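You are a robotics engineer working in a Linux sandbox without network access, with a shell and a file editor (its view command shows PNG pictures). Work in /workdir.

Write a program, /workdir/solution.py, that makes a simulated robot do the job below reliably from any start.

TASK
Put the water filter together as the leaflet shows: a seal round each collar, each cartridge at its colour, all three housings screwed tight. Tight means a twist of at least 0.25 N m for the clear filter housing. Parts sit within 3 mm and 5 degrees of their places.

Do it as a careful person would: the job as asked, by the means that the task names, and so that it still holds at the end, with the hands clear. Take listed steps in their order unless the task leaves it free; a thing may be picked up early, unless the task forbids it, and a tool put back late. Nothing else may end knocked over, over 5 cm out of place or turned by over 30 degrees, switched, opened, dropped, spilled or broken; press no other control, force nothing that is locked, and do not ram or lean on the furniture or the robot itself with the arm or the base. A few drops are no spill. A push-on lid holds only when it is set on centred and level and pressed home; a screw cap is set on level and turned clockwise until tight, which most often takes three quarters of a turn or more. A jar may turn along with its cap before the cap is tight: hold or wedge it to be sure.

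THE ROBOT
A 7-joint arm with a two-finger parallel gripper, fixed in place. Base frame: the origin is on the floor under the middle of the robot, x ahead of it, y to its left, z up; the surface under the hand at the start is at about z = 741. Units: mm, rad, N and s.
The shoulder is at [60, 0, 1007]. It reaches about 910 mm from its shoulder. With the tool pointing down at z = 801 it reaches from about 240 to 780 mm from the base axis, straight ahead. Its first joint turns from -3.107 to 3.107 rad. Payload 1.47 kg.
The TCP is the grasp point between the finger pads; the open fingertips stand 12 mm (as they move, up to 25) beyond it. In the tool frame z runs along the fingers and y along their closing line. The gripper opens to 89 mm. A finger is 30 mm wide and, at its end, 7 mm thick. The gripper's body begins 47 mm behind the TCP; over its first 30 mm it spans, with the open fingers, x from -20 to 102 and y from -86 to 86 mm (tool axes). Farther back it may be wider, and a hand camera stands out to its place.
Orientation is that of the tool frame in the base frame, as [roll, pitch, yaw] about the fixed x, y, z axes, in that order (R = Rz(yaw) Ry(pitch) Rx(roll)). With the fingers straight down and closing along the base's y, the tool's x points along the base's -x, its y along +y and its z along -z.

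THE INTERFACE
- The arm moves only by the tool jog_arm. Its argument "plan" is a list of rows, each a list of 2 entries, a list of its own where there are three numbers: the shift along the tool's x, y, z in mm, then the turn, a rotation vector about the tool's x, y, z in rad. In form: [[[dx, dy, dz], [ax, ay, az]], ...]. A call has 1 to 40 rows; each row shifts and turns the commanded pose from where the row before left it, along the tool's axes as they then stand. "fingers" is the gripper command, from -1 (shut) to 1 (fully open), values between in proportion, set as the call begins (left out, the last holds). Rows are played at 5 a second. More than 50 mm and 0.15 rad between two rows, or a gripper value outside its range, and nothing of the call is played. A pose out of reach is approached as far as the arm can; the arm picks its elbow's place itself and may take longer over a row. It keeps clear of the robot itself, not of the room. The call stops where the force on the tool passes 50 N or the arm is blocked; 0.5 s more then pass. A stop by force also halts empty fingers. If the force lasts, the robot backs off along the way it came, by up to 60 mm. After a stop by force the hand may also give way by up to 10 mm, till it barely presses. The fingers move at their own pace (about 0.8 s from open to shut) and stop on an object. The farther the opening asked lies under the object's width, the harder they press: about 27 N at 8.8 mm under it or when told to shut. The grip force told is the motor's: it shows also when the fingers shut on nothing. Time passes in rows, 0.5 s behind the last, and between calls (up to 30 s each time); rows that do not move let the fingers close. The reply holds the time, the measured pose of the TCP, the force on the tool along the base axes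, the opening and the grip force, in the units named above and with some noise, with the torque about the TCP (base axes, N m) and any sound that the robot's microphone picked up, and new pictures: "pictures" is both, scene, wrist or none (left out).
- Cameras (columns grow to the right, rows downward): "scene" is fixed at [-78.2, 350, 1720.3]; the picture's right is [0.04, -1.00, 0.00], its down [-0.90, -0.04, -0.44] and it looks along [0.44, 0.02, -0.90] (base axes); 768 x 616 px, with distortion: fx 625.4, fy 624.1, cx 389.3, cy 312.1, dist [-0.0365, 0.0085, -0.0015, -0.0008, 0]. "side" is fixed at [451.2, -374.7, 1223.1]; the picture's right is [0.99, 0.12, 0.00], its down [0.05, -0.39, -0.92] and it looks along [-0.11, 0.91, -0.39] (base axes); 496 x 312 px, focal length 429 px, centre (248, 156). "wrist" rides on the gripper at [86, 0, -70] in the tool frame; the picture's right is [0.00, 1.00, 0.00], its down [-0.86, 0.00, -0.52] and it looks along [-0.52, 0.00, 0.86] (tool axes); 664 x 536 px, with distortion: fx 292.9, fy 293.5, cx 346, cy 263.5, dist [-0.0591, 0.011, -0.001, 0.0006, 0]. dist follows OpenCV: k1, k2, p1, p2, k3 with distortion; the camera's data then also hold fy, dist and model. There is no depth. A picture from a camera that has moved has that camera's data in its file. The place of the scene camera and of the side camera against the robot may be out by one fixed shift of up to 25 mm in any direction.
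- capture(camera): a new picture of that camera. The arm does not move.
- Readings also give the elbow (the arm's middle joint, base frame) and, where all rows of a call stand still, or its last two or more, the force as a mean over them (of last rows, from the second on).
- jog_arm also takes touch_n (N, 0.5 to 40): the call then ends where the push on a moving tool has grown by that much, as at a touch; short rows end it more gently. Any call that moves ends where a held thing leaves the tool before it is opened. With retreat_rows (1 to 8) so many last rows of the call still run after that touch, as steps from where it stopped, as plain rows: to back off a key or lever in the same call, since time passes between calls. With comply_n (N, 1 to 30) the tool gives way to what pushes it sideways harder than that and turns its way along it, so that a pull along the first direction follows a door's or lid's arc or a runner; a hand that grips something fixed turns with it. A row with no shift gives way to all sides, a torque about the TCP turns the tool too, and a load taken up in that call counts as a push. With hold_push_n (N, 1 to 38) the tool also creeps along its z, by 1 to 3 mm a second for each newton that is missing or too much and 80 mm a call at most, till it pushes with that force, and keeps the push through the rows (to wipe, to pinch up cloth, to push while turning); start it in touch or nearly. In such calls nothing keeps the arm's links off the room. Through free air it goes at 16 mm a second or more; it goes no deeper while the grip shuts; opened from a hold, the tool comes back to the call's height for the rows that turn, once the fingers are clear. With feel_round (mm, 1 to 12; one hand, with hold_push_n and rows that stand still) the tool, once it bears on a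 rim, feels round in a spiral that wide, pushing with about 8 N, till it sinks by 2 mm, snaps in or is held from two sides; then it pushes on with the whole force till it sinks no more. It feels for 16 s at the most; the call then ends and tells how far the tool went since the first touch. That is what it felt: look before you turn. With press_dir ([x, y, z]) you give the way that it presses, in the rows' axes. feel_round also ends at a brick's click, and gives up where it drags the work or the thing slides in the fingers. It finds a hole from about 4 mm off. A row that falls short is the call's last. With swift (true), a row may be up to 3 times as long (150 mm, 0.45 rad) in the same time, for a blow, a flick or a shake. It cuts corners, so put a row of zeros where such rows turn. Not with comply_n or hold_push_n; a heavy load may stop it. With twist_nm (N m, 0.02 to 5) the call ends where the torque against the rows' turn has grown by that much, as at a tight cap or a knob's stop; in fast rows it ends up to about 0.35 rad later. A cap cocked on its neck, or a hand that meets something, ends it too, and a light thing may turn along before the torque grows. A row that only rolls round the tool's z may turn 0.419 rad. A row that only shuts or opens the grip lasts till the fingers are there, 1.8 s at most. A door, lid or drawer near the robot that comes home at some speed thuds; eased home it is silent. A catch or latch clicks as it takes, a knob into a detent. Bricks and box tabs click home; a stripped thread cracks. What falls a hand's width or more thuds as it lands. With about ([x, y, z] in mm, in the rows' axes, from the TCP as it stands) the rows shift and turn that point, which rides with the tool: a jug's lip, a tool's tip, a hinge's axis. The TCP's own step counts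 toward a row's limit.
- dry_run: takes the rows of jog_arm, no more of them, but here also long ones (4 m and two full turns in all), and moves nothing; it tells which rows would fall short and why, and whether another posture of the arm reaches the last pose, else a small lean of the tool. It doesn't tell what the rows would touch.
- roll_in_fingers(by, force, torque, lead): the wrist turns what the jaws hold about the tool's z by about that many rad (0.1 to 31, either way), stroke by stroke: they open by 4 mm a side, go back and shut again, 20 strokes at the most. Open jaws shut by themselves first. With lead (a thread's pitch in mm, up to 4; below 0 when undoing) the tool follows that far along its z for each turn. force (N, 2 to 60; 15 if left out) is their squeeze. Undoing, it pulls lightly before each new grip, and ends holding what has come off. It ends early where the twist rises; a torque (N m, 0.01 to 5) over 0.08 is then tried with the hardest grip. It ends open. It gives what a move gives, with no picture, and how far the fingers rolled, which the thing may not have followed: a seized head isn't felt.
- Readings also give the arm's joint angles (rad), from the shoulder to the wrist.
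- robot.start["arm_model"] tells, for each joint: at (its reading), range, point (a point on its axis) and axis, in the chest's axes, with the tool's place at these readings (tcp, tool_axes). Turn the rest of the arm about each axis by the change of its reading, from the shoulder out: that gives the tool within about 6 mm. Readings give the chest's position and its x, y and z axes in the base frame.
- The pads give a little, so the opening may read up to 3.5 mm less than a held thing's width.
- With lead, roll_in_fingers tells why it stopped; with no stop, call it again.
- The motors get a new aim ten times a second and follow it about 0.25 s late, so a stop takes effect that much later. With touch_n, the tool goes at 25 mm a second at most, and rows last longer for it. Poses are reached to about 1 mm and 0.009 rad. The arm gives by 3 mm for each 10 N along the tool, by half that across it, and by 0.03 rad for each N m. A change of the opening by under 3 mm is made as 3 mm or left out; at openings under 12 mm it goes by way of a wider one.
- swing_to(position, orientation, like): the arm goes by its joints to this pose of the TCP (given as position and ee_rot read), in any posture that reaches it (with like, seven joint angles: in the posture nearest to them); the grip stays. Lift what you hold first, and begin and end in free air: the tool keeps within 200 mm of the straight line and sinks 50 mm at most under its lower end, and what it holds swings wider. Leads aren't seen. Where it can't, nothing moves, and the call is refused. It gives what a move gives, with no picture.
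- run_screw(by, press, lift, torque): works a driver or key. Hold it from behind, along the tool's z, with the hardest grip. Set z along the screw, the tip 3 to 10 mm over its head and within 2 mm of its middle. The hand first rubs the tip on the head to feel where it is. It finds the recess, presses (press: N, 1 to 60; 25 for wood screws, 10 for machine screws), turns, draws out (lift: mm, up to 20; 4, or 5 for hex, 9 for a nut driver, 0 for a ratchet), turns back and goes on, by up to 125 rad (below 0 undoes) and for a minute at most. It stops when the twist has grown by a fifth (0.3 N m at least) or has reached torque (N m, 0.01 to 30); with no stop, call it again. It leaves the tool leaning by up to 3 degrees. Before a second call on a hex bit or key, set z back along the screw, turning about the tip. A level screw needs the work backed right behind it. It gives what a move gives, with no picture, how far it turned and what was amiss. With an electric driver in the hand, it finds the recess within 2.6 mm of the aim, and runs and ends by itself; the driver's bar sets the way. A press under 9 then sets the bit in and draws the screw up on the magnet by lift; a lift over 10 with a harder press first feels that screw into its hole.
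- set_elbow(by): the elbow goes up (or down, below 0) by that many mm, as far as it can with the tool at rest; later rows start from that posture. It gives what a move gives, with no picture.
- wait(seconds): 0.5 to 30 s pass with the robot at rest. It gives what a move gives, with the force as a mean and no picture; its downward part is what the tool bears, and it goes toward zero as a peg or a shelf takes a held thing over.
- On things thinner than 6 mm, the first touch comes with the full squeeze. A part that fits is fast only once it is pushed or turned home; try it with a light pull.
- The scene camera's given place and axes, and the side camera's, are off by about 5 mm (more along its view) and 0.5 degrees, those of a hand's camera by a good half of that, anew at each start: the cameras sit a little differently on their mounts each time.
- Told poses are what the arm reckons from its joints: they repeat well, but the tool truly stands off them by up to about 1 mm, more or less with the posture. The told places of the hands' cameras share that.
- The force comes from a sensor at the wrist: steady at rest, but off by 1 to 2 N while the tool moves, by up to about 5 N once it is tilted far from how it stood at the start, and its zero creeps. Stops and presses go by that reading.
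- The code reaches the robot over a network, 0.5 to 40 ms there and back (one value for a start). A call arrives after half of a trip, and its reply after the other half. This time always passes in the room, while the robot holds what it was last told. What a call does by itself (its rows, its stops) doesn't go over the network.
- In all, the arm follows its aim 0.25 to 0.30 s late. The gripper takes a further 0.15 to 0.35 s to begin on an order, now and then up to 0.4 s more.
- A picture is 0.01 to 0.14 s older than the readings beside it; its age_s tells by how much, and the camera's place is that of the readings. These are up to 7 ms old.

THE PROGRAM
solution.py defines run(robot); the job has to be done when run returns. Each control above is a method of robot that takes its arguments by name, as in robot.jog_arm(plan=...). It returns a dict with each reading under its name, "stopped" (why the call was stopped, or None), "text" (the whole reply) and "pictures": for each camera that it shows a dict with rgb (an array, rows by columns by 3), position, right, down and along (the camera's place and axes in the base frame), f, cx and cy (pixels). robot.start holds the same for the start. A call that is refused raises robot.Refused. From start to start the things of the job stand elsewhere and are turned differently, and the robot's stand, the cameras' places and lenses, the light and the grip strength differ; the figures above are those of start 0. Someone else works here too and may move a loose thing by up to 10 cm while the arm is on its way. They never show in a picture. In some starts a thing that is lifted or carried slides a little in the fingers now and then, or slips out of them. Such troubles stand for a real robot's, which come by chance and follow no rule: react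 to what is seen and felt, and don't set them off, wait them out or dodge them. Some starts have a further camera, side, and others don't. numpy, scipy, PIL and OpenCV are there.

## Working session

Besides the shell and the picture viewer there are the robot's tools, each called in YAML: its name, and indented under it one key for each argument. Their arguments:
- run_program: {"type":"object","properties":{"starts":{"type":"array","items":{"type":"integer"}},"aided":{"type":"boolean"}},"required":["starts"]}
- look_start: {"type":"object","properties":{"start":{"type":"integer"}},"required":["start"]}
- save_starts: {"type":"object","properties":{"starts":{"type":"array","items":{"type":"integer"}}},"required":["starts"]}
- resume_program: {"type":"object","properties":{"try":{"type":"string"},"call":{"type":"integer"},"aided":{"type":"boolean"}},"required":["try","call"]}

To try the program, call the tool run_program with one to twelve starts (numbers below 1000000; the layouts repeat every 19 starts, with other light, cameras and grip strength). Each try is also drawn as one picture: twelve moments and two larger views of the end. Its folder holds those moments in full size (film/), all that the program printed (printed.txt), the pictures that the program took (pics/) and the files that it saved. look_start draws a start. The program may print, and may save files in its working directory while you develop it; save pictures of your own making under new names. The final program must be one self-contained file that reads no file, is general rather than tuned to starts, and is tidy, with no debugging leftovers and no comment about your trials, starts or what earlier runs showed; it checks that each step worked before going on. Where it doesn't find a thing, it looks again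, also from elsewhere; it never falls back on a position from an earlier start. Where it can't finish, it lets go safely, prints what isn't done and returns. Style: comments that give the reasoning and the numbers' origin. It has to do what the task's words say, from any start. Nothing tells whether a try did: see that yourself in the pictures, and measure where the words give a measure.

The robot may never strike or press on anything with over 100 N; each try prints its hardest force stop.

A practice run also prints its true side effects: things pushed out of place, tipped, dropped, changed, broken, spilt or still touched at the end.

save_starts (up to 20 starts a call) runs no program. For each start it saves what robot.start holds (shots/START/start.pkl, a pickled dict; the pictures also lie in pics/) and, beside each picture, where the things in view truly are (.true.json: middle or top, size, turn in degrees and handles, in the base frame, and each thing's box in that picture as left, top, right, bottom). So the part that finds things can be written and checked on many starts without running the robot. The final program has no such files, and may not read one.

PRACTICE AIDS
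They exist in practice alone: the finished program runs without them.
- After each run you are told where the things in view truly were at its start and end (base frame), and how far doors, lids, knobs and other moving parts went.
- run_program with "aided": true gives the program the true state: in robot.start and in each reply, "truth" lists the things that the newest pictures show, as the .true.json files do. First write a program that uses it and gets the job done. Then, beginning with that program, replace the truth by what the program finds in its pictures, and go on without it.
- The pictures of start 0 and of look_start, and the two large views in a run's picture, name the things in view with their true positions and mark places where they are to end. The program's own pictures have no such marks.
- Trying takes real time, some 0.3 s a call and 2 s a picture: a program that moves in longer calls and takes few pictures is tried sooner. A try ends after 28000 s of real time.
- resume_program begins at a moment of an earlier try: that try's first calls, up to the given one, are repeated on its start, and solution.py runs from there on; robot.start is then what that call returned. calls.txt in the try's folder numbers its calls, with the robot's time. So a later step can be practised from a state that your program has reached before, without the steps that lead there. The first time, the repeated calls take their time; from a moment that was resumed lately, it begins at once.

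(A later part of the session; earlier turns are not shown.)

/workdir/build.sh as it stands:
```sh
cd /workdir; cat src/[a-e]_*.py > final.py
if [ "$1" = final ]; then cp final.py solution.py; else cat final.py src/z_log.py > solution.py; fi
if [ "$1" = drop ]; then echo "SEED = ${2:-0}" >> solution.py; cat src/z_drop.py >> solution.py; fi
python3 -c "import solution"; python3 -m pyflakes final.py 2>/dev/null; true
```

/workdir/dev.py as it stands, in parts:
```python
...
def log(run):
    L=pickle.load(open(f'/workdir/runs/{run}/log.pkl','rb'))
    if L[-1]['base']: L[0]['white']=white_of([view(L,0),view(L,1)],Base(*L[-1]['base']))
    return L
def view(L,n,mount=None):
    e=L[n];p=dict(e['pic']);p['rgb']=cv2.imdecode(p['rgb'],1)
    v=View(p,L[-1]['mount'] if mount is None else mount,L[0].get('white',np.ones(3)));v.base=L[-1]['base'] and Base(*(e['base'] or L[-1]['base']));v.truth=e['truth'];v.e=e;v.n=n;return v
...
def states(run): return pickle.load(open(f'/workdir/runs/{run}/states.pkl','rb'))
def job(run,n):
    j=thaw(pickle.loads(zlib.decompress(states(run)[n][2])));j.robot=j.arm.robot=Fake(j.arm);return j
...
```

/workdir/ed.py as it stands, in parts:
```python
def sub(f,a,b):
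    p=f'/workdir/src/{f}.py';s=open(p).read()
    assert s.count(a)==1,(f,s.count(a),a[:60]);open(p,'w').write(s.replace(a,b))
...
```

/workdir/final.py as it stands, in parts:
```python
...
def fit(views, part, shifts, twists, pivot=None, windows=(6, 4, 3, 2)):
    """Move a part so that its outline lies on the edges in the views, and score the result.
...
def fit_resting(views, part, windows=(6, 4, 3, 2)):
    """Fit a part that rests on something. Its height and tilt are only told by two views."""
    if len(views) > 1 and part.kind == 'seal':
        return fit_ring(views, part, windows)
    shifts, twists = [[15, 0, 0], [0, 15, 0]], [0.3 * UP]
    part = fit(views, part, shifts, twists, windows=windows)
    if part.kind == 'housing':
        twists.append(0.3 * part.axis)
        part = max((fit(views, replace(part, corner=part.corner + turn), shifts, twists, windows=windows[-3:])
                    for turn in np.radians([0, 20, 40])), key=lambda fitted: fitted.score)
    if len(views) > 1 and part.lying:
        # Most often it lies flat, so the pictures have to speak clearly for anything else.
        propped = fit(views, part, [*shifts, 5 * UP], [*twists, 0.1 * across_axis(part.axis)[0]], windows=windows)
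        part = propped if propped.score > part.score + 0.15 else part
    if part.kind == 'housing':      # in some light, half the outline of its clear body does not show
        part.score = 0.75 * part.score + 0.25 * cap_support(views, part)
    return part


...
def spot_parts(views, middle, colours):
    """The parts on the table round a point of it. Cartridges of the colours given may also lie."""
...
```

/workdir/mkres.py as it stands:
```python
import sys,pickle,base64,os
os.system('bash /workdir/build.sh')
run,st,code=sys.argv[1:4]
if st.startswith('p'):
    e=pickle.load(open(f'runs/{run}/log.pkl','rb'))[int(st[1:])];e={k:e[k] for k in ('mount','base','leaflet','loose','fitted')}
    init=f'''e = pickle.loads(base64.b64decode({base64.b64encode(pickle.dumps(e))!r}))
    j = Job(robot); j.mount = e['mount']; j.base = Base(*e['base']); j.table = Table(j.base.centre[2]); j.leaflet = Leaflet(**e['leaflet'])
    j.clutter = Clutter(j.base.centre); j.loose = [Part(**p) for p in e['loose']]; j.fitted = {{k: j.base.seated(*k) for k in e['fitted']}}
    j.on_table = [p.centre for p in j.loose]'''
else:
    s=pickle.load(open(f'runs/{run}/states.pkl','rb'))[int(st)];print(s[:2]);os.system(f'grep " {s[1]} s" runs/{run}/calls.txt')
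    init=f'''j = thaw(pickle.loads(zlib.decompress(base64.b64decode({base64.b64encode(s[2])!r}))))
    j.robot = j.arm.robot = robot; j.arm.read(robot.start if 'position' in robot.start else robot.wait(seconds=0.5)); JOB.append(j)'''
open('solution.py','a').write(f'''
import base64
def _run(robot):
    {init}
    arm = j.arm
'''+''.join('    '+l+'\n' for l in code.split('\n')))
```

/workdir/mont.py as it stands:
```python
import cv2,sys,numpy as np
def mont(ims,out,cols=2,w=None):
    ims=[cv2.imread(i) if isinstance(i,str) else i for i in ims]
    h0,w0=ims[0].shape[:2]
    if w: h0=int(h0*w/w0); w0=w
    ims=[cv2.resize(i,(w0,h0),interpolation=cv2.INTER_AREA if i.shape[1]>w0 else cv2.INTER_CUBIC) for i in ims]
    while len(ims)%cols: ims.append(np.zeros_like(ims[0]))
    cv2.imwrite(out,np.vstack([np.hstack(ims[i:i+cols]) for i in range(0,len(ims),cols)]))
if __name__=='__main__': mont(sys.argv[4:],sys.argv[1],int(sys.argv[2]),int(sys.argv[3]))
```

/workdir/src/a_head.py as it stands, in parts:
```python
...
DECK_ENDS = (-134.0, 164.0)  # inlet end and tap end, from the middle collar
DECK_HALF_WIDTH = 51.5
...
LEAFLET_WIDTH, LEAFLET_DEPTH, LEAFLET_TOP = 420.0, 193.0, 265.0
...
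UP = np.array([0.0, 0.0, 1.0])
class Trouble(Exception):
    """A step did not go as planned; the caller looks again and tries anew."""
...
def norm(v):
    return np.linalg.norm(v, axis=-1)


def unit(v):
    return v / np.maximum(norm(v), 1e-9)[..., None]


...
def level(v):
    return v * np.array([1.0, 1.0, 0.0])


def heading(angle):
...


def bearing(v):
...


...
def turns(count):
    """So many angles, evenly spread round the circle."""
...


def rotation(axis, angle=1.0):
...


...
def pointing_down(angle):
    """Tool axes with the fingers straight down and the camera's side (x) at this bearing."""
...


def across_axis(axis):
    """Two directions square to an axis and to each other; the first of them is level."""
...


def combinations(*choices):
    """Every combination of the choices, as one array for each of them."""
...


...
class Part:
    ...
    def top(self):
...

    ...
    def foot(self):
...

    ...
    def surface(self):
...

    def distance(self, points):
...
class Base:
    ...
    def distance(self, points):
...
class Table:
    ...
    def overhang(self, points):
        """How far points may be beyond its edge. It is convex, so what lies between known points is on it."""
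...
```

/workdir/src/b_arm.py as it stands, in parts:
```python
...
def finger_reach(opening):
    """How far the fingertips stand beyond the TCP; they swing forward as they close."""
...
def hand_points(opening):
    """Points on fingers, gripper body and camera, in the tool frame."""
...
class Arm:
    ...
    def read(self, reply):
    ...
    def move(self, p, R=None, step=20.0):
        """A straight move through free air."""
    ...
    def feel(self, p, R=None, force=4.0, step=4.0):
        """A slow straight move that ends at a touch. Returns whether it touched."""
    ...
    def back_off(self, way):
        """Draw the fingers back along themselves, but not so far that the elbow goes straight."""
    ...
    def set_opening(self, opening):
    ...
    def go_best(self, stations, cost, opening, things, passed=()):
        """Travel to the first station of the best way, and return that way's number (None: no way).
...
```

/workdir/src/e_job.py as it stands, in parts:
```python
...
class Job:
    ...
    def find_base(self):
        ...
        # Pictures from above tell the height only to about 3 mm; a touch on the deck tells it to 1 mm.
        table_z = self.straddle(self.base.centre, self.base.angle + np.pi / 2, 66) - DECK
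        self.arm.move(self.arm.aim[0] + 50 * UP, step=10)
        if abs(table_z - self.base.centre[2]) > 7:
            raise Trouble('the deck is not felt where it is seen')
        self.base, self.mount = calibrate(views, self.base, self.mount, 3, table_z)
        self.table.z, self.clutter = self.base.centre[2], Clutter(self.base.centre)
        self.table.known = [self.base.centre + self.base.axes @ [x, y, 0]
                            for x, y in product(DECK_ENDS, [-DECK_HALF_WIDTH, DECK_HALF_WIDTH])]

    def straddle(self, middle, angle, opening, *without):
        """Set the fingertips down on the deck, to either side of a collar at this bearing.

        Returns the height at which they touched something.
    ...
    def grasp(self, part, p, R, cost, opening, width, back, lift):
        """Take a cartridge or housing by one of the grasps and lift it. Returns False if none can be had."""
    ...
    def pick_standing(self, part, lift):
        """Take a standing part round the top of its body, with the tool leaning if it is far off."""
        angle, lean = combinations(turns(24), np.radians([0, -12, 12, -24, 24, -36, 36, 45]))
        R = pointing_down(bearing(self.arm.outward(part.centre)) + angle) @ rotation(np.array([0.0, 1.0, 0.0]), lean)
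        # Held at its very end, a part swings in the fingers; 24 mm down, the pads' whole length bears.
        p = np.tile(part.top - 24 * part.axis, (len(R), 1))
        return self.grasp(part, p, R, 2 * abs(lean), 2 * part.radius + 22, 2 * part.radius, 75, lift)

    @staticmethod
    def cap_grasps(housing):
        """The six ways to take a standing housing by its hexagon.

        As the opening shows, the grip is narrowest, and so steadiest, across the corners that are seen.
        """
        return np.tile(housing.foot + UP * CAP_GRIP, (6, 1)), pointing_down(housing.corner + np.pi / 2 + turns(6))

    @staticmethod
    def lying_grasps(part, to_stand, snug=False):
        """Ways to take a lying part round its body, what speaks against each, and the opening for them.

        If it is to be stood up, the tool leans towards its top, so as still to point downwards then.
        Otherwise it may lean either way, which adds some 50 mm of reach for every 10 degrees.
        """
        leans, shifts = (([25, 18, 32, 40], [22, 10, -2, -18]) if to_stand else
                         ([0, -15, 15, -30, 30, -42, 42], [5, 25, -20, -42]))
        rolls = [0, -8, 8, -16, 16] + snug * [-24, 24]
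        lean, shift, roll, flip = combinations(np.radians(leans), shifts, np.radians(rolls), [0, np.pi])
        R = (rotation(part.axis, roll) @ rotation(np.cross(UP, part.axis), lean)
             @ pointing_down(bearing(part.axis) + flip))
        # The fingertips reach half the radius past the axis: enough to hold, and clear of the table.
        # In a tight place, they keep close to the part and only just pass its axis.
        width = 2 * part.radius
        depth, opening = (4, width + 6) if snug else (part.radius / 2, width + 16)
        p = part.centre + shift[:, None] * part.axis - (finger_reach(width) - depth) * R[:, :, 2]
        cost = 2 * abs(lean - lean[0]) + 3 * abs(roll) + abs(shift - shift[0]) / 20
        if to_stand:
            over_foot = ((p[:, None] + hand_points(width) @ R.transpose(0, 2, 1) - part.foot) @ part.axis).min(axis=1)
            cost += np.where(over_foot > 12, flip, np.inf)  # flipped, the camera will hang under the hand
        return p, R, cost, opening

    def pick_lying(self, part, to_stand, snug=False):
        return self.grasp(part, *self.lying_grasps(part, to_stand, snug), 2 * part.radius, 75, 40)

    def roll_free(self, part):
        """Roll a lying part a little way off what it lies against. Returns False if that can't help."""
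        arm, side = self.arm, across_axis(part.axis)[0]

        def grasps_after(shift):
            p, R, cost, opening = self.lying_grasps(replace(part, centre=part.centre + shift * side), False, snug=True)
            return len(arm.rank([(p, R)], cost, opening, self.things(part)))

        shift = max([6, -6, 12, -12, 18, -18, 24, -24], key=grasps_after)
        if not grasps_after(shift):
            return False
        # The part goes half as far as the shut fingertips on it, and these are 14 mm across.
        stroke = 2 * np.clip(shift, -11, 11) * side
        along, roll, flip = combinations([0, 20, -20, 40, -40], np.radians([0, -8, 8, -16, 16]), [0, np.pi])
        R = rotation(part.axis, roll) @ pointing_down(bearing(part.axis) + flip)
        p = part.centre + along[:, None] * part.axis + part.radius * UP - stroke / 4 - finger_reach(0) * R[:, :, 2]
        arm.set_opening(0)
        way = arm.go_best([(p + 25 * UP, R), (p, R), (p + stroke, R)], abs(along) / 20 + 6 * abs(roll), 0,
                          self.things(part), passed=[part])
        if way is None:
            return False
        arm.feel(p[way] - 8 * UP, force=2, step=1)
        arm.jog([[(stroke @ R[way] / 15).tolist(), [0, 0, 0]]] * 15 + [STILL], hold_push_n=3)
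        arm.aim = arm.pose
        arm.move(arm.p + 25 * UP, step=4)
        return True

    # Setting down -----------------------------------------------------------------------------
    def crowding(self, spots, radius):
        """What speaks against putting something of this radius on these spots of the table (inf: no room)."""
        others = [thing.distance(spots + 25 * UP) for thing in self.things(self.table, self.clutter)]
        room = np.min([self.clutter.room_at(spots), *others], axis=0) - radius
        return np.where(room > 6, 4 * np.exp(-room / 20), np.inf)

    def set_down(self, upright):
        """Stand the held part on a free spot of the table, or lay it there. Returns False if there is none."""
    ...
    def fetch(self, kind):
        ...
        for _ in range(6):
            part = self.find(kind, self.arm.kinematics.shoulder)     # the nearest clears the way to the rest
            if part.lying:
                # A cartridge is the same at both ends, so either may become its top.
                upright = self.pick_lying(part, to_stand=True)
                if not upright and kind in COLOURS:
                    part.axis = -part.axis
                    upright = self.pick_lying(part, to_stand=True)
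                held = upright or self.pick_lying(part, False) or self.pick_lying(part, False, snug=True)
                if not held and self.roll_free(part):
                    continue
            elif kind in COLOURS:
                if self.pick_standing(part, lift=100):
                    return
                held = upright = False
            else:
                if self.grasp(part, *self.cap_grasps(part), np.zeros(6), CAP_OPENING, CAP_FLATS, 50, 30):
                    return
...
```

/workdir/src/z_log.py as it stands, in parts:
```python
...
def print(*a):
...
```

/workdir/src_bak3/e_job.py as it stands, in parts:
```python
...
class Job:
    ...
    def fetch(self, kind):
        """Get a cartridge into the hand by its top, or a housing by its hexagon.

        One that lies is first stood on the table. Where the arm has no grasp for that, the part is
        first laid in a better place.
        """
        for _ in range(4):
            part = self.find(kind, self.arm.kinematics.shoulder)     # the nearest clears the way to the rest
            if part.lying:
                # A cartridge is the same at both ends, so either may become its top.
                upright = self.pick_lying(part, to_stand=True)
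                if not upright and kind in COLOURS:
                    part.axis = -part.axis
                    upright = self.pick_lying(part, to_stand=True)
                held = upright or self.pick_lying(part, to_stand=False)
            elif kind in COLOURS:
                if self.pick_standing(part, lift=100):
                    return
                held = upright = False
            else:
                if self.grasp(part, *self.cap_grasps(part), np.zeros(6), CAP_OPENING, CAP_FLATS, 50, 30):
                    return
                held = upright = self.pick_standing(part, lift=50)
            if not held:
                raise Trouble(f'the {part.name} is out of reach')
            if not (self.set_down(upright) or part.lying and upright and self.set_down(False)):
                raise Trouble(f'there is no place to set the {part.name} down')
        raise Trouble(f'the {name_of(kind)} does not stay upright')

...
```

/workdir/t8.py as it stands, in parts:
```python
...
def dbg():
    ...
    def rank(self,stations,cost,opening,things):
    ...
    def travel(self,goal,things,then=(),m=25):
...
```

```bash
cd /workdir && cat t8.py && cat src/z_log.py && grep -n "DROP" runs/035_start19/printed.txt runs/035_start33/printed.txt; python3 - <<'E'
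from dev import *
for run in ['035_start19','035_start33']:
    for n,s in enumerate(states(run)): print(run,n,s[:2]) if 8<n<16 or n>len(states(run))-3 else None
E
```

```text
from dev import *
import collections
def dbg():
    _rank=Arm.rank
    def rank(self,stations,cost,opening,things):
        r=_rank(self,stations,cost,opening,things)
        ik=[self.kinematics.solve(p,R) for p,R in stations];ok=np.all([np.isfinite(a) for _,a in ik],axis=0)
        hit=collections.Counter()
        for (p,R),(q,_) in zip(stations,ik):
            if ok.any():
                g=self.gaps(p[ok],R[ok],q[ok],opening,things)
                for t,c in zip(things,(g<.5).sum(0)):
                    if c: hit[getattr(t,'kind',type(t).__name__)]+=int(c)
        print('   rank',len(cost),'ik',[int(np.isfinite(a).sum()) for _,a in ik],'all',ok.sum(),'left',len(r),dict(hit),ik[0][0][r[0]] if r else '');return r
    Arm.rank=rank
    _travel=Arm.travel
    def travel(self,goal,things,then=(),m=25):
        r=_travel(self,goal,things,then,m)
        if not r: why['fail']+=1
        else: print('   ok after',why['fail'],self.q);why.clear()
        return r
    Arm.travel=travel
why=collections.Counter()
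if __name__=='__main__':
  dbg()
  for run in sys.argv[1:]:
    for n,s in enumerate(states(run)):
        if 'free spot' in str(s[0]):
          for up in (True,False):
            j=job(run,n);print(run,n,up,j.arm.held.axis);why.clear()
            try: j.set_down(up)
            except Trouble as t: print('  ',t,dict(why))
def explain(self,goal,things,then=(),margin=25):
    onward=[goal]
    for pose in then: onward+=line(onward[-1],pose)
    print('   from',self.aim[0],self.q,'to',goal[0])
    for path in list(self.routes(goal))[:7]:
        top=max(p[2] for p,_ in path)
        q=self.kinematics.follow(self.q,path+onward)
        if q is None:
            k=next(k for k in range(1,len(path+onward)+1) if self.kinematics.follow(self.q,(path+onward)[:k]) is None)
            print('     top %.0f follow fails at'%top,k,len(path),k>1 and self.kinematics.follow(self.q,(path+onward)[:k-1])[-1:]);continue
        p,R=(np.array(c) for c in zip(*path));g=self.gaps(p,R,q[:len(path)],self.opening,things,self.held)
        near = [0.7 * g[end] - 1 + 0.15 * norm(level(p - p[end]))[:, None] for end in (0, -1)]
        d=g-np.minimum(margin, np.minimum(*near) + np.minimum(g[0], 0))
        print('     top %.0f'%top,len(path),[(getattr(t,'kind',type(t).__name__),int(k),round(a,1),round(b,1)) for t,k,a,b in zip(things,d.argmin(0),d.min(0),g[0]) if a<=0])
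    raise Moved


# ======== development overlay: logging ========
import zlib, pickle, sys, time, traceback
np.set_printoptions(precision=1, suppress=True, linewidth=200)
LOG = []
_pic = Job.picture
def _picture(self):
    rep = self.robot.capture(camera='wrist')
    v = View(rep['pictures']['wrist'], self.mount, self.white, self.base, holding=self.arm.held is not None); v.truth = rep.get('truth'); v.n = len(LOG)
    f = sys._getframe(1); names = []
    while f: names.append(f.f_code.co_name); f = f.f_back
    pic = dict(rep['pictures']['wrist']); pic['rgb'] = cv2.imencode('.png', pic['rgb'])[1]
    h = self.arm.held
    LOG.append(dict(pic=pic, truth=v.truth, by=names[:6], pose=self.arm.pose, opening=self.arm.opening, t=self.arm.reply['time'], mount=self.mount,
                    base=self.base and (self.base.centre, self.base.angle), held=h and (h.kind, h.centre, h.axis), fitted=list(self.fitted),
                    leaflet=self.leaflet and dict(self.leaflet.__dict__), loose=[dict(p.__dict__) for p in self.loose]))
    TRACE.append(f'PIC {v.n} {names[:4]}')
    return v
Job.picture = _picture
TRACE = []
_jog = Arm.jog
def _jog2(self, rows, **o):
    s = _jog(self, rows, **o); r = self.reply
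    f = sys._getframe(1); names = []
    while f and len(names) < 5: names.append(f.f_code.co_name); f = f.f_back
    TRACE.append(f"{r['time']} {'<'.join(names)} n{len(rows)} {o} p{self.p} e{self.p-self.aim[0]} F{r['ft_force']} T{r['torque'][2]} w{r['grip_width']} q{self.q} {r.get('sound') or ''} {(s or '')[:90]}")
    if r.get('sound'): print('SOUND', r['time'], r['sound'])
    return s
Arm.jog = _jog2
_print = print
def print(*a):
    TRACE.append('>> ' + ' '.join(map(str, a))); _print(f'[{len(LOG)}]', *a)
_ti = Trouble.__init__
def _tinit(self, *a): _ti(self, *a); TRACE.append(f'!! {a}'); snap(a)
Trouble.__init__ = _tinit
_sih = spot_in_hand
def spot_in_hand(view, part, p, R):
    g = _sih(view, part, p, R)
    t = view.truth and min(view.truth, key=lambda t: norm(t['centre'] - part.centre))
    m = f"hand {part.kind} seen {g.centre - part.centre} tilt {np.degrees(g.tilt):.0f} true {t and (t['centre'] - part.centre, t['tilt'])}"
    print(m) if norm(g.centre - part.centre) > 2.5 or (t and norm(t['centre'] - part.centre) > 4) else TRACE.append(m)
    return g
_ins = Job.inspect
def _inspect(self, collar, kind):
    p = _ins(self, collar, kind)
    TRACE.append(f"inspect {collar} {kind} {p and (p.centre - self.base.seated(collar, kind).centre, round(np.degrees(p.tilt)), round(p.score, 2))}")
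    if not p: print('inspect: none', collar, kind)
    return p
Job.inspect = _inspect
_tg = Job.tighten
TQ = []
def _tighten(self):
    r = _tg(self); TQ.append(self.arm.reply['torque'][2]); return r
Job.tighten = _tighten
def freeze(o):
    if isinstance(o, View): return None
    if isinstance(o, (Part, Base, Leaflet, Table, Clutter, Kinematics, Arm, Job)):
        return {'__c': type(o).__name__, **{k: freeze(v) for k, v in o.__dict__.items() if k not in ('robot', 'reply', 'grid', 'room')}}
    if isinstance(o, dict): return {k: freeze(v) for k, v in o.items()}
    if isinstance(o, list): return [freeze(v) for v in o]
    if isinstance(o, (set, np.ndarray)): return o.copy()
    return o
def thaw(o):
    if isinstance(o, dict):
        d = {k: thaw(v) for k, v in o.items() if k != '__c'}
        if '__c' not in o: return d
        x = object.__new__(globals()[o['__c']]); x.__dict__.update(d)
        if o['__c'] == 'Job' and x.clutter:
            x.table.__dict__.setdefault('known', getattr(x, 'on_table', [])); x.arm.table = x.table; x.arm.kinematics.low[0], x.arm.kinematics.high[0] = -3.1, 3.1
            x.clutter.grid = plane_grid(x.c0, Clutter.HALF, Clutter.STEP); x.clutter.update([], [])
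        return x
    if isinstance(o, list): return [thaw(v) for v in o]
    return o
STATES = []
JOB = []
_ji = Job.__init__
def _jinit(self, robot): _ji(self, robot); JOB.append(self)
Job.__init__ = _jinit
def snap(why):
    if JOB and len(STATES) < 60:
        j = JOB[-1]
        if j.clutter: j.c0 = (j.clutter.grid[0, 0] + j.clutter.grid[-1, -1]) / 2
        STATES.append((why, j.arm.reply['time'], zlib.compress(pickle.dumps(freeze(j))))); TRACE.append(f'STATE {len(STATES) - 1}')
_cp = Job.attempt
def _complete(self, *a): snap(a[:2]); return _cp(self, *a)
Job.attempt = _complete
def work(j, until, n=9):
    while n and until in j.open_steps(): j.attempt(*j.open_steps()[0]); n -= 1
_run = run
def run(robot):
    t = time.process_time()
    try: _run(robot)
    except Exception: print(traceback.format_exc()[-400:])
    pickle.dump(LOG, open('log.pkl', 'wb')); pickle.dump(STATES, open('states.pkl', 'wb')); open('trace.txt', 'w').write('\n'.join(TRACE))
    print('twists', TQ)
runs/035_start19/printed.txt:1:[38] DROP white [521.6 288.9 884.5] tilt 0 -> [([576.0, 174.0, 758.0], 90)]
runs/035_start19/printed.txt:4:[57] DROP black [317.1 446.9 927.7] tilt 0 -> [([262.0, 372.0, 784.0], 105)]
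runs/035_start19/printed.txt:7:[71] DROP orange [280.9 509.2 976.2] tilt 0 -> [([397.0, 511.0, 758.0], 90)]
runs/035_start33/printed.txt:1:[36] DROP white [531.4 185.3 971.9] tilt 3 -> [([530.0, 186.0, 827.0], 0)]
runs/035_start33/printed.txt:5:[71] DROP housing [ 380.1  362.3 1023.1] tilt 0 -> [([371.0, 373.0, 845.0], 0)]
runs/035_start33/printed.txt:12:[89] DROP housing [241.6 446.  850. ] tilt 50 -> [([322.0, 474.0, 763.0], 90)]
035_start19 9 ((2, 'orange'), 507.3)
035_start19 10 (('the orange cartridge left the fingers',), 543.2)
035_start19 11 ((2, 'orange'), 551.1)
035_start19 12 (('the orange cartridge is out of reach',), 561.2)
035_start19 13 ((2, 'orange'), 568.0)
035_start19 14 (('the orange cartridge is out of reach',), 571.7)
035_start19 15 ((2, 'orange'), 579.1)
035_start19 25 ((2, 'orange'), 632.2)
035_start19 26 (('the orange cartridge is out of reach',), 635.5)
035_start33 9 ((1, 'housing'), 537.2)
035_start33 10 (('the housing left the fingers',), 600.0)
035_start33 11 ((1, 'housing'), 609.4)
035_start33 12 (('the housing is out of reach',), 618.0)
035_start33 13 ((1, 'housing'), 623.0)
035_start33 14 (('the housing is out of reach',), 626.9)
035_start33 15 ((1, 'housing'), 632.7)
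035_start33 34 ((2, 'housing'), 947.0)
035_start33 35 (('the housing is out of reach',), 950.8)
```

```bash
cd /workdir && python3 dev.py 2 664 035_start19 73 74 035_start33 91 92 && python3 - <<'E'
from dev import *
for run,n,k in [('035_start19',12,73),('035_start33',12,91)]:
    j=job(run,n);p=min(j.loose,key=lambda p:norm(p.centre-j.tried[-1]))
    print(run,'base',j.base.centre,np.degrees(j.base.angle),'leaflet',j.leaflet.foot,np.degrees(j.leaflet.angle),'part',p.centre,p.axis, 'shoulder',j.arm.kinematics.shoulder)
    print(' part in base frame',(p.centre-j.base.centre)@j.base.axes, p.axis@j.base.axes,' leaflet foot in base frame',(j.leaflet.foot-j.base.centre)@j.base.axes)
    L=log(run)
    for t in L[k]['truth']: print('  ',t['name'],t['centre'],t.get('size'),t.get('turn'),t.get('tilt'))
E
```

```text
035_start19 base [322.38 454.25 739.23] 131.81191831523145 leaflet [390.39 529.39 738.5 ] 42.0 part [397.98 510.15 753.33] [ 0.67 -0.74  0.01] shoulder [  60.1     0.01 1007.  ]
 part in base frame [ -8.74 -93.61  14.1 ] [-1.   -0.    0.01]  leaflet foot in base frame [  10.66 -100.79   -0.74]
   water filter base [307.0, 471.0, 802.0] [347.0, 105.0, 126.0] None 0
   red seal ring [322.0, 455.0, 779.0] [58.0, 58.0, 4.0] None 0
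   white filter cartridge [379.0, 392.0, 832.0] [39.0, 39.0, 110.0] None 0
   red seal ring [379.0, 391.0, 779.0] [58.0, 58.0, 4.0] None 0
   black filter cartridge [322.0, 455.0, 832.0] [39.0, 39.0, 110.0] None 180
   red seal ring [265.0, 518.0, 779.0] [58.0, 58.0, 4.0] None 0
   orange filter cartridge [397.0, 511.0, 758.0] [39.0, 39.0, 110.0] None 90
   clear filter housing [52.0, 481.0, 768.0] [58.0, 58.0, 139.0] None 90
   clear filter housing [93.0, 644.0, 768.0] [58.0, 58.0, 139.0] None 90
   clear filter housing [156.0, 718.0, 809.0] [58.0, 58.0, 139.0] None 0
   water filter leaflet [467.0, 599.0, 872.0] [420.0, 193.0, 265.0] None 0
   seal rest [272.0, 291.0, 745.0] [250.0, 36.0, 12.0] None 0
035_start33 base [432.77 314.28 733.6 ] -43.57438955599853 leaflet [575.59 344.8  733.66] 48.0 part [508.97 354.08 762.57] [ 0.75 -0.66  0.  ] shoulder [  60.      0.21 1007.  ]
 part in base frame [27.77 81.35 28.97] [1.   0.04 0.  ]  leaflet foot in base frame [ 82.43 120.55   0.06]
   water filter base [449.0, 299.0, 797.0] [347.0, 105.0, 126.0] None 0
   red seal ring [371.0, 373.0, 774.0] [58.0, 58.0, 4.0] None 0
   white filter cartridge [371.0, 373.0, 827.0] [39.0, 39.0, 110.0] None 0
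   red seal ring [433.0, 315.0, 774.0] [58.0, 58.0, 4.0] None 0
   black filter cartridge [433.0, 315.0, 827.0] [39.0, 39.0, 110.0] None 0
   red seal ring [494.0, 256.0, 774.0] [58.0, 58.0, 4.0] None 0
   orange filter cartridge [495.0, 256.0, 827.0] [39.0, 39.0, 110.0] None 0
   clear filter housing [371.0, 373.0, 845.0] [58.0, 58.0, 139.0] None 0
   clear filter housing [510.0, 355.0, 762.0] [58.0, 58.0, 139.0] None 90
   clear filter housing [322.0, 474.0, 763.0] [58.0, 58.0, 139.0] None 90
   seal rest [362.0, 174.0, 740.0] [250.0, 36.0, 12.0] None 0
   clear sweets lid [85.0, 631.0, 775.0] [197.0, 196.0, 82.0] None 0
   water filter leaflet [646.0, 430.0, 866.0] [420.0, 193.0, 265.0] None 0
```

View /workdir/v/a.png

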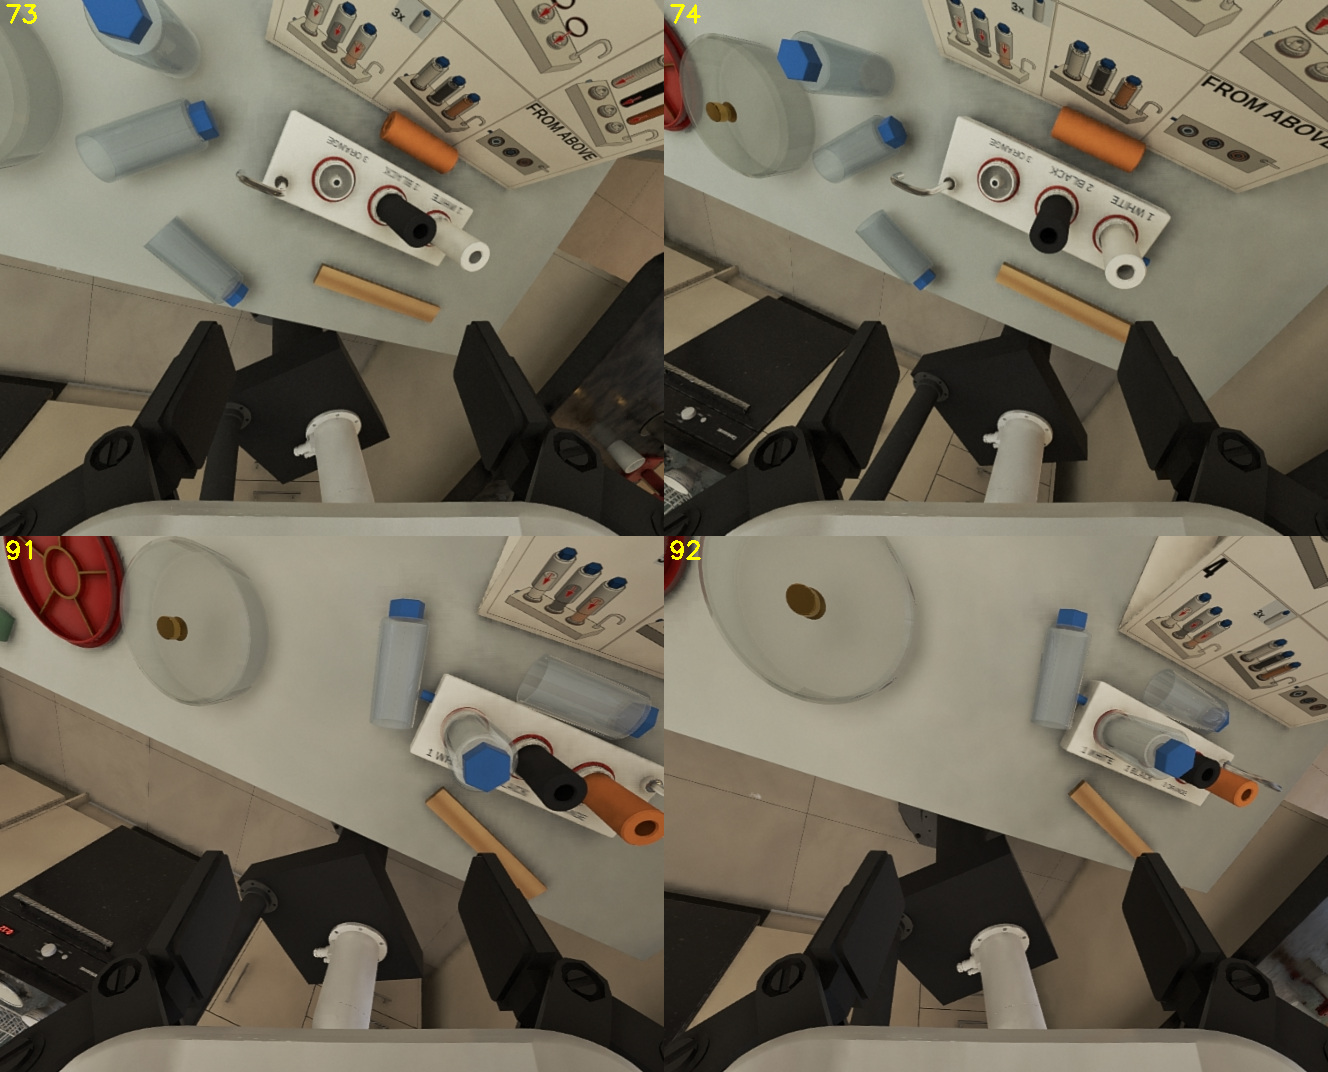

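```bash
cd /workdir && cp -r src src_bak4 && cat ed.py && python3 - <<'E'
from ed import *
s=open('src/e_job.py').read()
a=s.index("    @staticmethod\n    def lying_grasps"); b=s.index("    # Setting down")
new='''    @staticmethod
    def lying_grasps(part, to_stand):
        """Ways to take a lying part round its body, what speaks against each, and the opening for them.

        If it is to be stood up, the tool leans towards its top, so as still to point downwards then.
        Otherwise it may lean either way, which adds some 50 mm of reach for every 10 degrees.
        """
        leans, shifts = (([25, 18, 32, 40], [22, 10, -2, -18]) if to_stand else
                         ([0, -15, 15, -30, 30, -42, 42], [5, 25, -20, -42]))
        lean, shift, roll, flip = combinations(np.radians(leans), shifts, np.radians([0, -8, 8, -16, 16]), [0, np.pi])
        R = (rotation(part.axis, roll) @ rotation(np.cross(UP, part.axis), lean)
             @ pointing_down(bearing(part.axis) + flip))
        # The fingertips reach half the radius past the axis: enough to hold, and clear of the table.
        width = 2 * part.radius
        p = part.centre + shift[:, None] * part.axis - (finger_reach(width) - part.radius / 2) * R[:, :, 2]
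        cost = 2 * abs(lean - lean[0]) + 3 * abs(roll) + abs(shift - shift[0]) / 20
        if to_stand:
            over_foot = ((p[:, None] + hand_points(width) @ R.transpose(0, 2, 1) - part.foot) @ part.axis).min(axis=1)
            cost += np.where(over_foot > 12, flip, np.inf)  # flipped, the camera will hang under the hand
        return p, R, cost, width + 16

    def pick_lying(self, part, to_stand):
        return self.grasp(part, *self.lying_grasps(part, to_stand), 2 * part.radius, 75, 40)

    def way_out(self, part, forward):
        """How far a lying part has to go in a direction until it can be taken (inf: that way is shut)."""
        things = self.things(part)
        for shift in range(30, 330, 30):
            pushed = replace(part, centre=part.centre + shift * forward)
            front = pushed.centre[None] + part.length / 2 * forward
            if self.table.overhang(pushed.centre[None]) > 0 or any(thing.distance(front) < 2 for thing in things):
                break
            p, R, cost, opening = self.lying_grasps(pushed, to_stand=False)
            if self.arm.rank([(p, R)], cost, opening, things):
                return shift
        return np.inf

    def push_clear(self, part):
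        """Push a lying part lengthwise out of a gap too narrow for the open fingers. Returns whether it went."""
        arm, axis = self.arm, unit(level(part.axis))
        roll, lean, turn = combinations(np.radians([0, -8, 8, -16, 16]), np.radians([0, -12, 12]), turns(2))
        R = rotation(axis, roll) @ rotation(np.cross(UP, axis), lean) @ pointing_down(bearing(axis) + turn)
        for shift, sign in sorted((self.way_out(part, sign * axis), sign) for sign in (-1, 1)):
            if np.isinf(shift):
                break
            # The shut fingers, 15 mm to their edge, come down 12 mm behind the part and just past its axis.
            p = part.centre - sign * (part.length / 2 + 27) * axis - (finger_reach(0) - 3) * R[:, :, 2]
            stroke = sign * (shift + 15) * axis
            stations = [(p - 60 * R[:, :, 2], R)] + [(p + share * stroke, R) for share in np.linspace(0, 1, 10)]
            arm.set_opening(0)
            way = arm.go_best(stations, abs(roll) + abs(lean), 0, self.things(part), passed=[part])
            if way is not None:
                if arm.feel(p[way]):
                    raise Trouble(f'the hand met something behind the {part.name}')
                arm.feel(p[way] + stroke, force=5)
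                arm.move(arm.aim[0] - 12 * unit(stroke))
                arm.back_off(60)
                part.centre = part.centre + stroke
                return True
        return False

'''
s=s[:a]+new+s[b:]
s=s.replace('''                held = upright or self.pick_lying(part, False) or self.pick_lying(part, False, snug=True)
                if not held and self.roll_free(part):''','''                held = upright or self.pick_lying(part, to_stand=False)
                if not held and self.push_clear(part):''')
s=s.replace('''                            for x, y in product(DECK_ENDS, [-DECK_HALF_WIDTH, DECK_HALF_WIDTH])]
''','''                            for x, y in product(DECK_ENDS, [-DECK_HALF_WIDTH, DECK_HALF_WIDTH])]
        if self.leaflet:
            self.table.known += [self.leaflet.foot + LEAFLET_WIDTH / 2 * heading(self.leaflet.angle + side)
                                 for side in (-np.pi / 2, np.pi / 2)]
''')
open('src/e_job.py','w').write(s)
t=open('t8.py').read()
t=t.replace("def travel(self,goal,things,then=(),m=25):\n        r=_travel(self,goal,things,then,m)","def travel(self,goal,things,then,m,o):\n        r=_travel(self,goal,things,then,m,o)")
open('t8.py','w').write(t)
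E
cat > t24.py <<'E'
from t8 import *
dbg()
for run in ['035_start19','035_start33']:
    N=[n for n,s in enumerate(states(run)) if 'out of reach' in str(s[0])]
    for n in (N[0],):
        j=job(run,n);p=min(j.loose,key=lambda p:norm(p.centre-j.tried[-1]));print(run,n,states(run)[n][:2],p.centre,'leaflet',j.leaflet.distance(p.surface()).min(),'base',j.base.distance(p.surface()).min())
        j.table.known+=[j.leaflet.foot + LEAFLET_WIDTH / 2 * heading(j.leaflet.angle + side) for side in (-np.pi / 2, np.pi / 2)]
        t=time.time()
        j.robot.width=0;print(j.push_clear(p),time.time()-t,(p.centre-j.base.centre)@j.base.axes)
E
python3 t24.py
```

```text
def sub(f,a,b):
    p=f'/workdir/src/{f}.py';s=open(p).read()
    assert s.count(a)==1,(f,s.count(a),a[:60]);open(p,'w').write(s.replace(a,b))
def between(f,a,b,new):
    p=f'/workdir/src/{f}.py';s=open(p).read()
    assert s.count(a)==1,(f,s.count(a),a[:60]);i=s.index(a);j=s.index(b,i+len(a));open(p,'w').write(s[:i]+new+s[j:])
035_start19 12 (('the orange cartridge is out of reach',), 561.2) [397.98 510.15 753.33] leaflet -10.007548558933756 base 22.68594612699114
   rank 280 ik [248] all 248 left 0 {'Table': 208, 'Base': 186, 'Leaflet': 248, 'Clutter': 66, 'seal': 38, 'white': 22, 'black': 40} 
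   rank 280 ik [236] all 236 left 0 {'Table': 196, 'Base': 176, 'Leaflet': 236, 'Clutter': 56, 'housing': 2, 'seal': 40, 'white': 18, 'black': 32} 
   rank 280 ik [222] all 222 left 0 {'Table': 182, 'Base': 168, 'Leaflet': 222, 'Clutter': 50, 'housing': 4, 'seal': 36, 'white': 10, 'black': 28} 
   rank 280 ik [204] all 204 left 0 {'Table': 164, 'Base': 154, 'Leaflet': 204, 'Clutter': 42, 'housing': 11, 'seal': 24, 'white': 4, 'black': 22} 
   rank 280 ik [182] all 182 left 0 {'Table': 144, 'Base': 128, 'Leaflet': 182, 'Clutter': 38, 'housing': 20, 'seal': 10, 'white': 2, 'black': 14} 
   rank 280 ik [172] all 172 left 0 {'Table': 138, 'Base': 86, 'Leaflet': 172, 'Clutter': 38, 'housing': 34, 'black': 6} 
   rank 280 ik [156] all 156 left 0 {'Table': 128, 'Base': 36, 'Leaflet': 148, 'Clutter': 40, 'housing': 45, 'seal': 2, 'black': 4} 
   rank 280 ik [140] all 140 left 0 {'Table': 118, 'Base': 4, 'Leaflet': 120, 'Clutter': 40, 'housing': 77} 
   rank 280 ik [262] all 262 left 0 {'Table': 222, 'Base': 192, 'Leaflet': 262, 'Clutter': 76, 'seal': 34, 'white': 40, 'black': 36} 
   rank 280 ik [268] all 268 left 0 {'Table': 228, 'Base': 196, 'Leaflet': 268, 'Clutter': 74, 'seal': 46, 'white': 50, 'black': 34} 
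   rank 280 ik [272] all 272 left 0 {'Table': 232, 'Base': 188, 'Leaflet': 272, 'Clutter': 68, 'seal': 40, 'white': 54, 'black': 32} 
   rank 280 ik [272] all 272 left 0 {'Table': 232, 'Base': 156, 'Leaflet': 272, 'Clutter': 60, 'seal': 26, 'white': 42, 'black': 20} 
   rank 280 ik [272] all 272 left 0 {'Table': 232, 'Base': 90, 'Leaflet': 272, 'Clutter': 52, 'seal': 12, 'white': 40, 'black': 13} 
   rank 280 ik [272] all 272 left 0 {'Table': 232, 'Base': 34, 'Leaflet': 272, 'Clutter': 46, 'white': 33, 'black': 6} 
   rank 280 ik [272] all 272 left 16 {'Table': 232, 'Base': 4, 'Leaflet': 191, 'Clutter': 50, 'white': 22, 'black': 4} [0.63 0.67 0.   1.69 0.   0.78 1.47]
   rank 30 ik [26, 26, 28, 28, 28, 28, 26, 26, 28, 28, 28] all 22 left 4 {'Leaflet': 126, 'black': 10, 'white': 16} [ 1.11  0.7   0.    1.42  0.    1.02 -1.19]
   ok after 0 [ 1.1   0.7   0.01  1.42 -0.01  1.02 -1.19]
True 2.412294387817383 [-233.74  -93.73   14.1 ]
035_start33 12 (('the housing is out of reach',), 618.0) [508.97 354.08 762.57] leaflet 13.828647734422589 base -1.593283062953482
   rank 280 ik [268] all 268 left 0 {'Table': 32, 'Base': 268, 'Leaflet': 238, 'Clutter': 47, 'seal': 82, 'white': 62, 'black': 162, 'orange': 42, 'housing': 97} 
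   rank 280 ik [270] all 270 left 0 {'Table': 32, 'Base': 270, 'Leaflet': 232, 'Clutter': 33, 'housing': 165, 'seal': 94, 'white': 114, 'black': 130, 'orange': 26} 
   rank 280 ik [272] all 272 left 0 {'Table': 32, 'Base': 272, 'Leaflet': 230, 'Clutter': 24, 'housing': 231, 'seal': 104, 'white': 170, 'black': 82, 'orange': 16} 
   rank 280 ik [272] all 272 left 0 {'Table': 32, 'Base': 272, 'Leaflet': 208, 'Clutter': 18, 'housing': 252, 'seal': 94, 'white': 180, 'black': 36, 'orange': 4} 
   rank 280 ik [268] all 268 left 34 {'Table': 32, 'Base': 210, 'Leaflet': 150, 'Clutter': 16, 'housing': 197, 'seal': 48, 'white': 128, 'black': 26} [ 1.01  0.6   0.    1.82  0.    0.73 -1.41]
   rank 280 ik [264] all 264 left 0 {'Table': 32, 'Base': 264, 'Leaflet': 248, 'Clutter': 50, 'seal': 70, 'white': 26, 'black': 90, 'orange': 120, 'housing': 36} 
   rank 280 ik [264] all 264 left 0 {'Table': 32, 'Base': 264, 'Leaflet': 248, 'Clutter': 34, 'seal': 60, 'white': 12, 'black': 50, 'orange': 138, 'housing': 24} 
   rank 280 ik [264] all 264 left 0 {'Table': 28, 'Base': 264, 'Leaflet': 244, 'Clutter': 24, 'seal': 40, 'white': 2, 'black': 28, 'orange': 122, 'housing': 18} 
   rank 280 ik [258] all 258 left 0 {'Table': 26, 'Base': 258, 'Leaflet': 236, 'Clutter': 16, 'seal': 16, 'black': 16, 'orange': 80, 'housing': 10} 
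   rank 280 ik [250] all 250 left 0 {'Table': 24, 'Base': 250, 'Leaflet': 228, 'Clutter': 12, 'seal': 4, 'black': 8, 'orange': 50, 'housing': 4} 
   rank 280 ik [234] all 234 left 1 {'Table': 24, 'Base': 205, 'Leaflet': 216, 'Clutter': 24, 'black': 1, 'orange': 24} [0.24 0.78 0.   1.54 0.52 0.82 0.57]
   rank 30 ik [30, 28, 28, 26, 26, 26, 26, 26, 26, 26, 28] all 26 left 12 {'Base': 31, 'orange': 38, 'black': 34, 'housing': 22, 'white': 6} [ 0.53  0.69  0.    1.39 -0.05  1.19  1.27]
   ok after 0 [ 0.69  0.71 -0.23  1.39  0.11  1.2   1.19]
True 1.7171320915222168 [-137.13   75.5    28.97]
```

```bash
cd /workdir && python3 - <<'E'
from dev import *
L=log('035_start19')
for k in range(71,len(L)-1):
    if L[k]['by'][:4]==L[k+1]['by'][:4] and 'look_at' in L[k]['by'] and (k%2==1):
        V=[view(L,k),view(L,k+1)];tz=V[0].base.centre[2]
        P=[p for p in spot_parts(V,np.array([397,511,tz]),['orange']) if p.kind=='orange']
        g=Part('orange',np.array([397,511,tz+19.4]),np.array([.67,-.74,0]))
        f=fit(V,g,[[15,0,0],[0,15,0]],[0.3*UP]); pr=fit(V,f,[[15,0,0],[0,15,0],5*UP],[0.3*UP,0.1*across_axis(f.axis)[0]])
        print(k,[(p.centre,round(p.score,2)) for p in P],f.centre,round(f.score,2),pr.centre,round(pr.score,2))
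E
```

```text
73 [(array([397.98, 510.81, 755.15]), np.float64(0.86))] [397.55 511.02 758.63] 0.67 [398.   510.79 755.24] 0.89
75 [(array([397.74, 510.52, 755.19]), np.float64(0.81))] [397.86 510.41 758.63] 0.74 [397.74 510.43 753.79] 0.82
79 [(array([397.61, 510.71, 752.05]), np.float64(0.86))] [397.93 510.35 758.63] 0.68 [397.56 510.79 752.09] 0.86
83 [(array([397.96, 510.32, 756.47]), np.float64(0.81))] [398.13 510.16 758.63] 0.81 [397.93 510.28 754.61] 0.83
87 [(array([398.09, 510.33, 758.63]), np.float64(0.76))] [398.19 510.19 758.63] 0.82 [398.1  510.26 755.34] 0.81
91 [(array([397.68, 510.58, 758.63]), np.float64(0.83))] [397.73 510.51 758.63] 0.86 [397.74 510.39 755.51] 0.82
95 [(array([397.93, 510.46, 758.63]), np.float64(0.81))] [397.95 510.46 758.63] 0.81 [397.85 510.51 755.21] 0.88
99 [(array([398.47, 509.76, 758.63]), np.float64(0.82))] [398.32 509.83 758.63] 0.82 [398.25 509.88 754.62] 0.85
103 [(array([398.78, 510.03, 758.63]), np.float64(0.82))] [398.74 510.1  758.63] 0.83 [398.66 510.13 757.28] 0.74
```

```bash
cd /workdir && python3 - <<'E'
from ed import *
sub('d_parts','''        part = propped if propped.score > part.score + 0.15 else part
''','''        if propped.score > part.score + 0.15:
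            sunk = views[0].base.centre[2] + part.radius - min(propped.top[2], propped.foot[2])
            part = replace(propped, centre=propped.centre + max(0, sunk) * UP)
''')
E
python3 mkres.py 035_start19 11 "j.table.known+=[j.leaflet.foot + LEAFLET_WIDTH / 2 * heading(j.leaflet.angle + side) for side in (-np.pi / 2, np.pi / 2)]
work(j,(2,'orange'),2)" && python3 -c "import solution"
```

```text
302 551.1 s jog_arm
((2, 'orange'), 551.1)
```

resume_program:
  try: "035_start19"
  call: 302
  aided: true

```text
start 19: the program ran to its end; ended at 684 s after 60 calls; force stops 0; side effects: none; picture: runs/036_start19/film.png
truly, at the start (base frame, mm): water filter base middle [307.0, 471.0, 802.0], turned 132.0 degrees; red seal ring middle [216.0, 355.0, 753.0], turned -49.0 degrees; white filter cartridge middle [521.0, 290.0, 794.0], turned 131.0 degrees; red seal ring middle [272.0, 291.0, 753.0], turned -49.0 degrees; black filter cartridge middle [426.0, 170.0, 794.0], turned 50.0 degrees; red seal ring middle [329.0, 227.0, 753.0], turned -49.0 degrees; orange filter cartridge middle [612.0, 319.0, 794.0], turned 16.0 degrees; clear filter housing middle [52.0, 481.0, 768.0], turned -75.0 degrees; clear filter housing middle [93.0, 644.0, 768.0], turned -5.0 degrees; clear filter housing middle [156.0, 718.0, 809.0], turned -64.0 degrees; clear sweets lid middle [-61.0, 779.0, 780.0], turned -45.0 degrees; seal rest middle [272.0, 291.0, 745.0], turned -49.0 degrees
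truly, at the end (base frame, mm): water filter base middle [307.0, 471.0, 802.0], turned 132.0 degrees; red seal ring middle [322.0, 455.0, 779.0], turned 156.0 degrees; white filter cartridge middle [379.0, 392.0, 832.0], turned -11.0 degrees; red seal ring middle [379.0, 391.0, 779.0], turned -59.0 degrees; black filter cartridge middle [322.0, 455.0, 832.0], turned -67.0 degrees; red seal ring middle [265.0, 518.0, 779.0], turned -55.0 degrees; orange filter cartridge middle [265.0, 518.0, 832.0], turned -33.0 degrees; clear filter housing middle [52.0, 481.0, 768.0], turned -75.0 degrees; clear filter housing middle [93.0, 644.0, 768.0], turned -5.0 degrees; clear filter housing middle [156.0, 718.0, 809.0], turned -64.0 degrees; water filter leaflet middle [467.0, 599.0, 872.0], turned -48.0 degrees; seal rest middle [272.0, 291.0, 745.0], turned -48.0 degrees
[13] twists []
```

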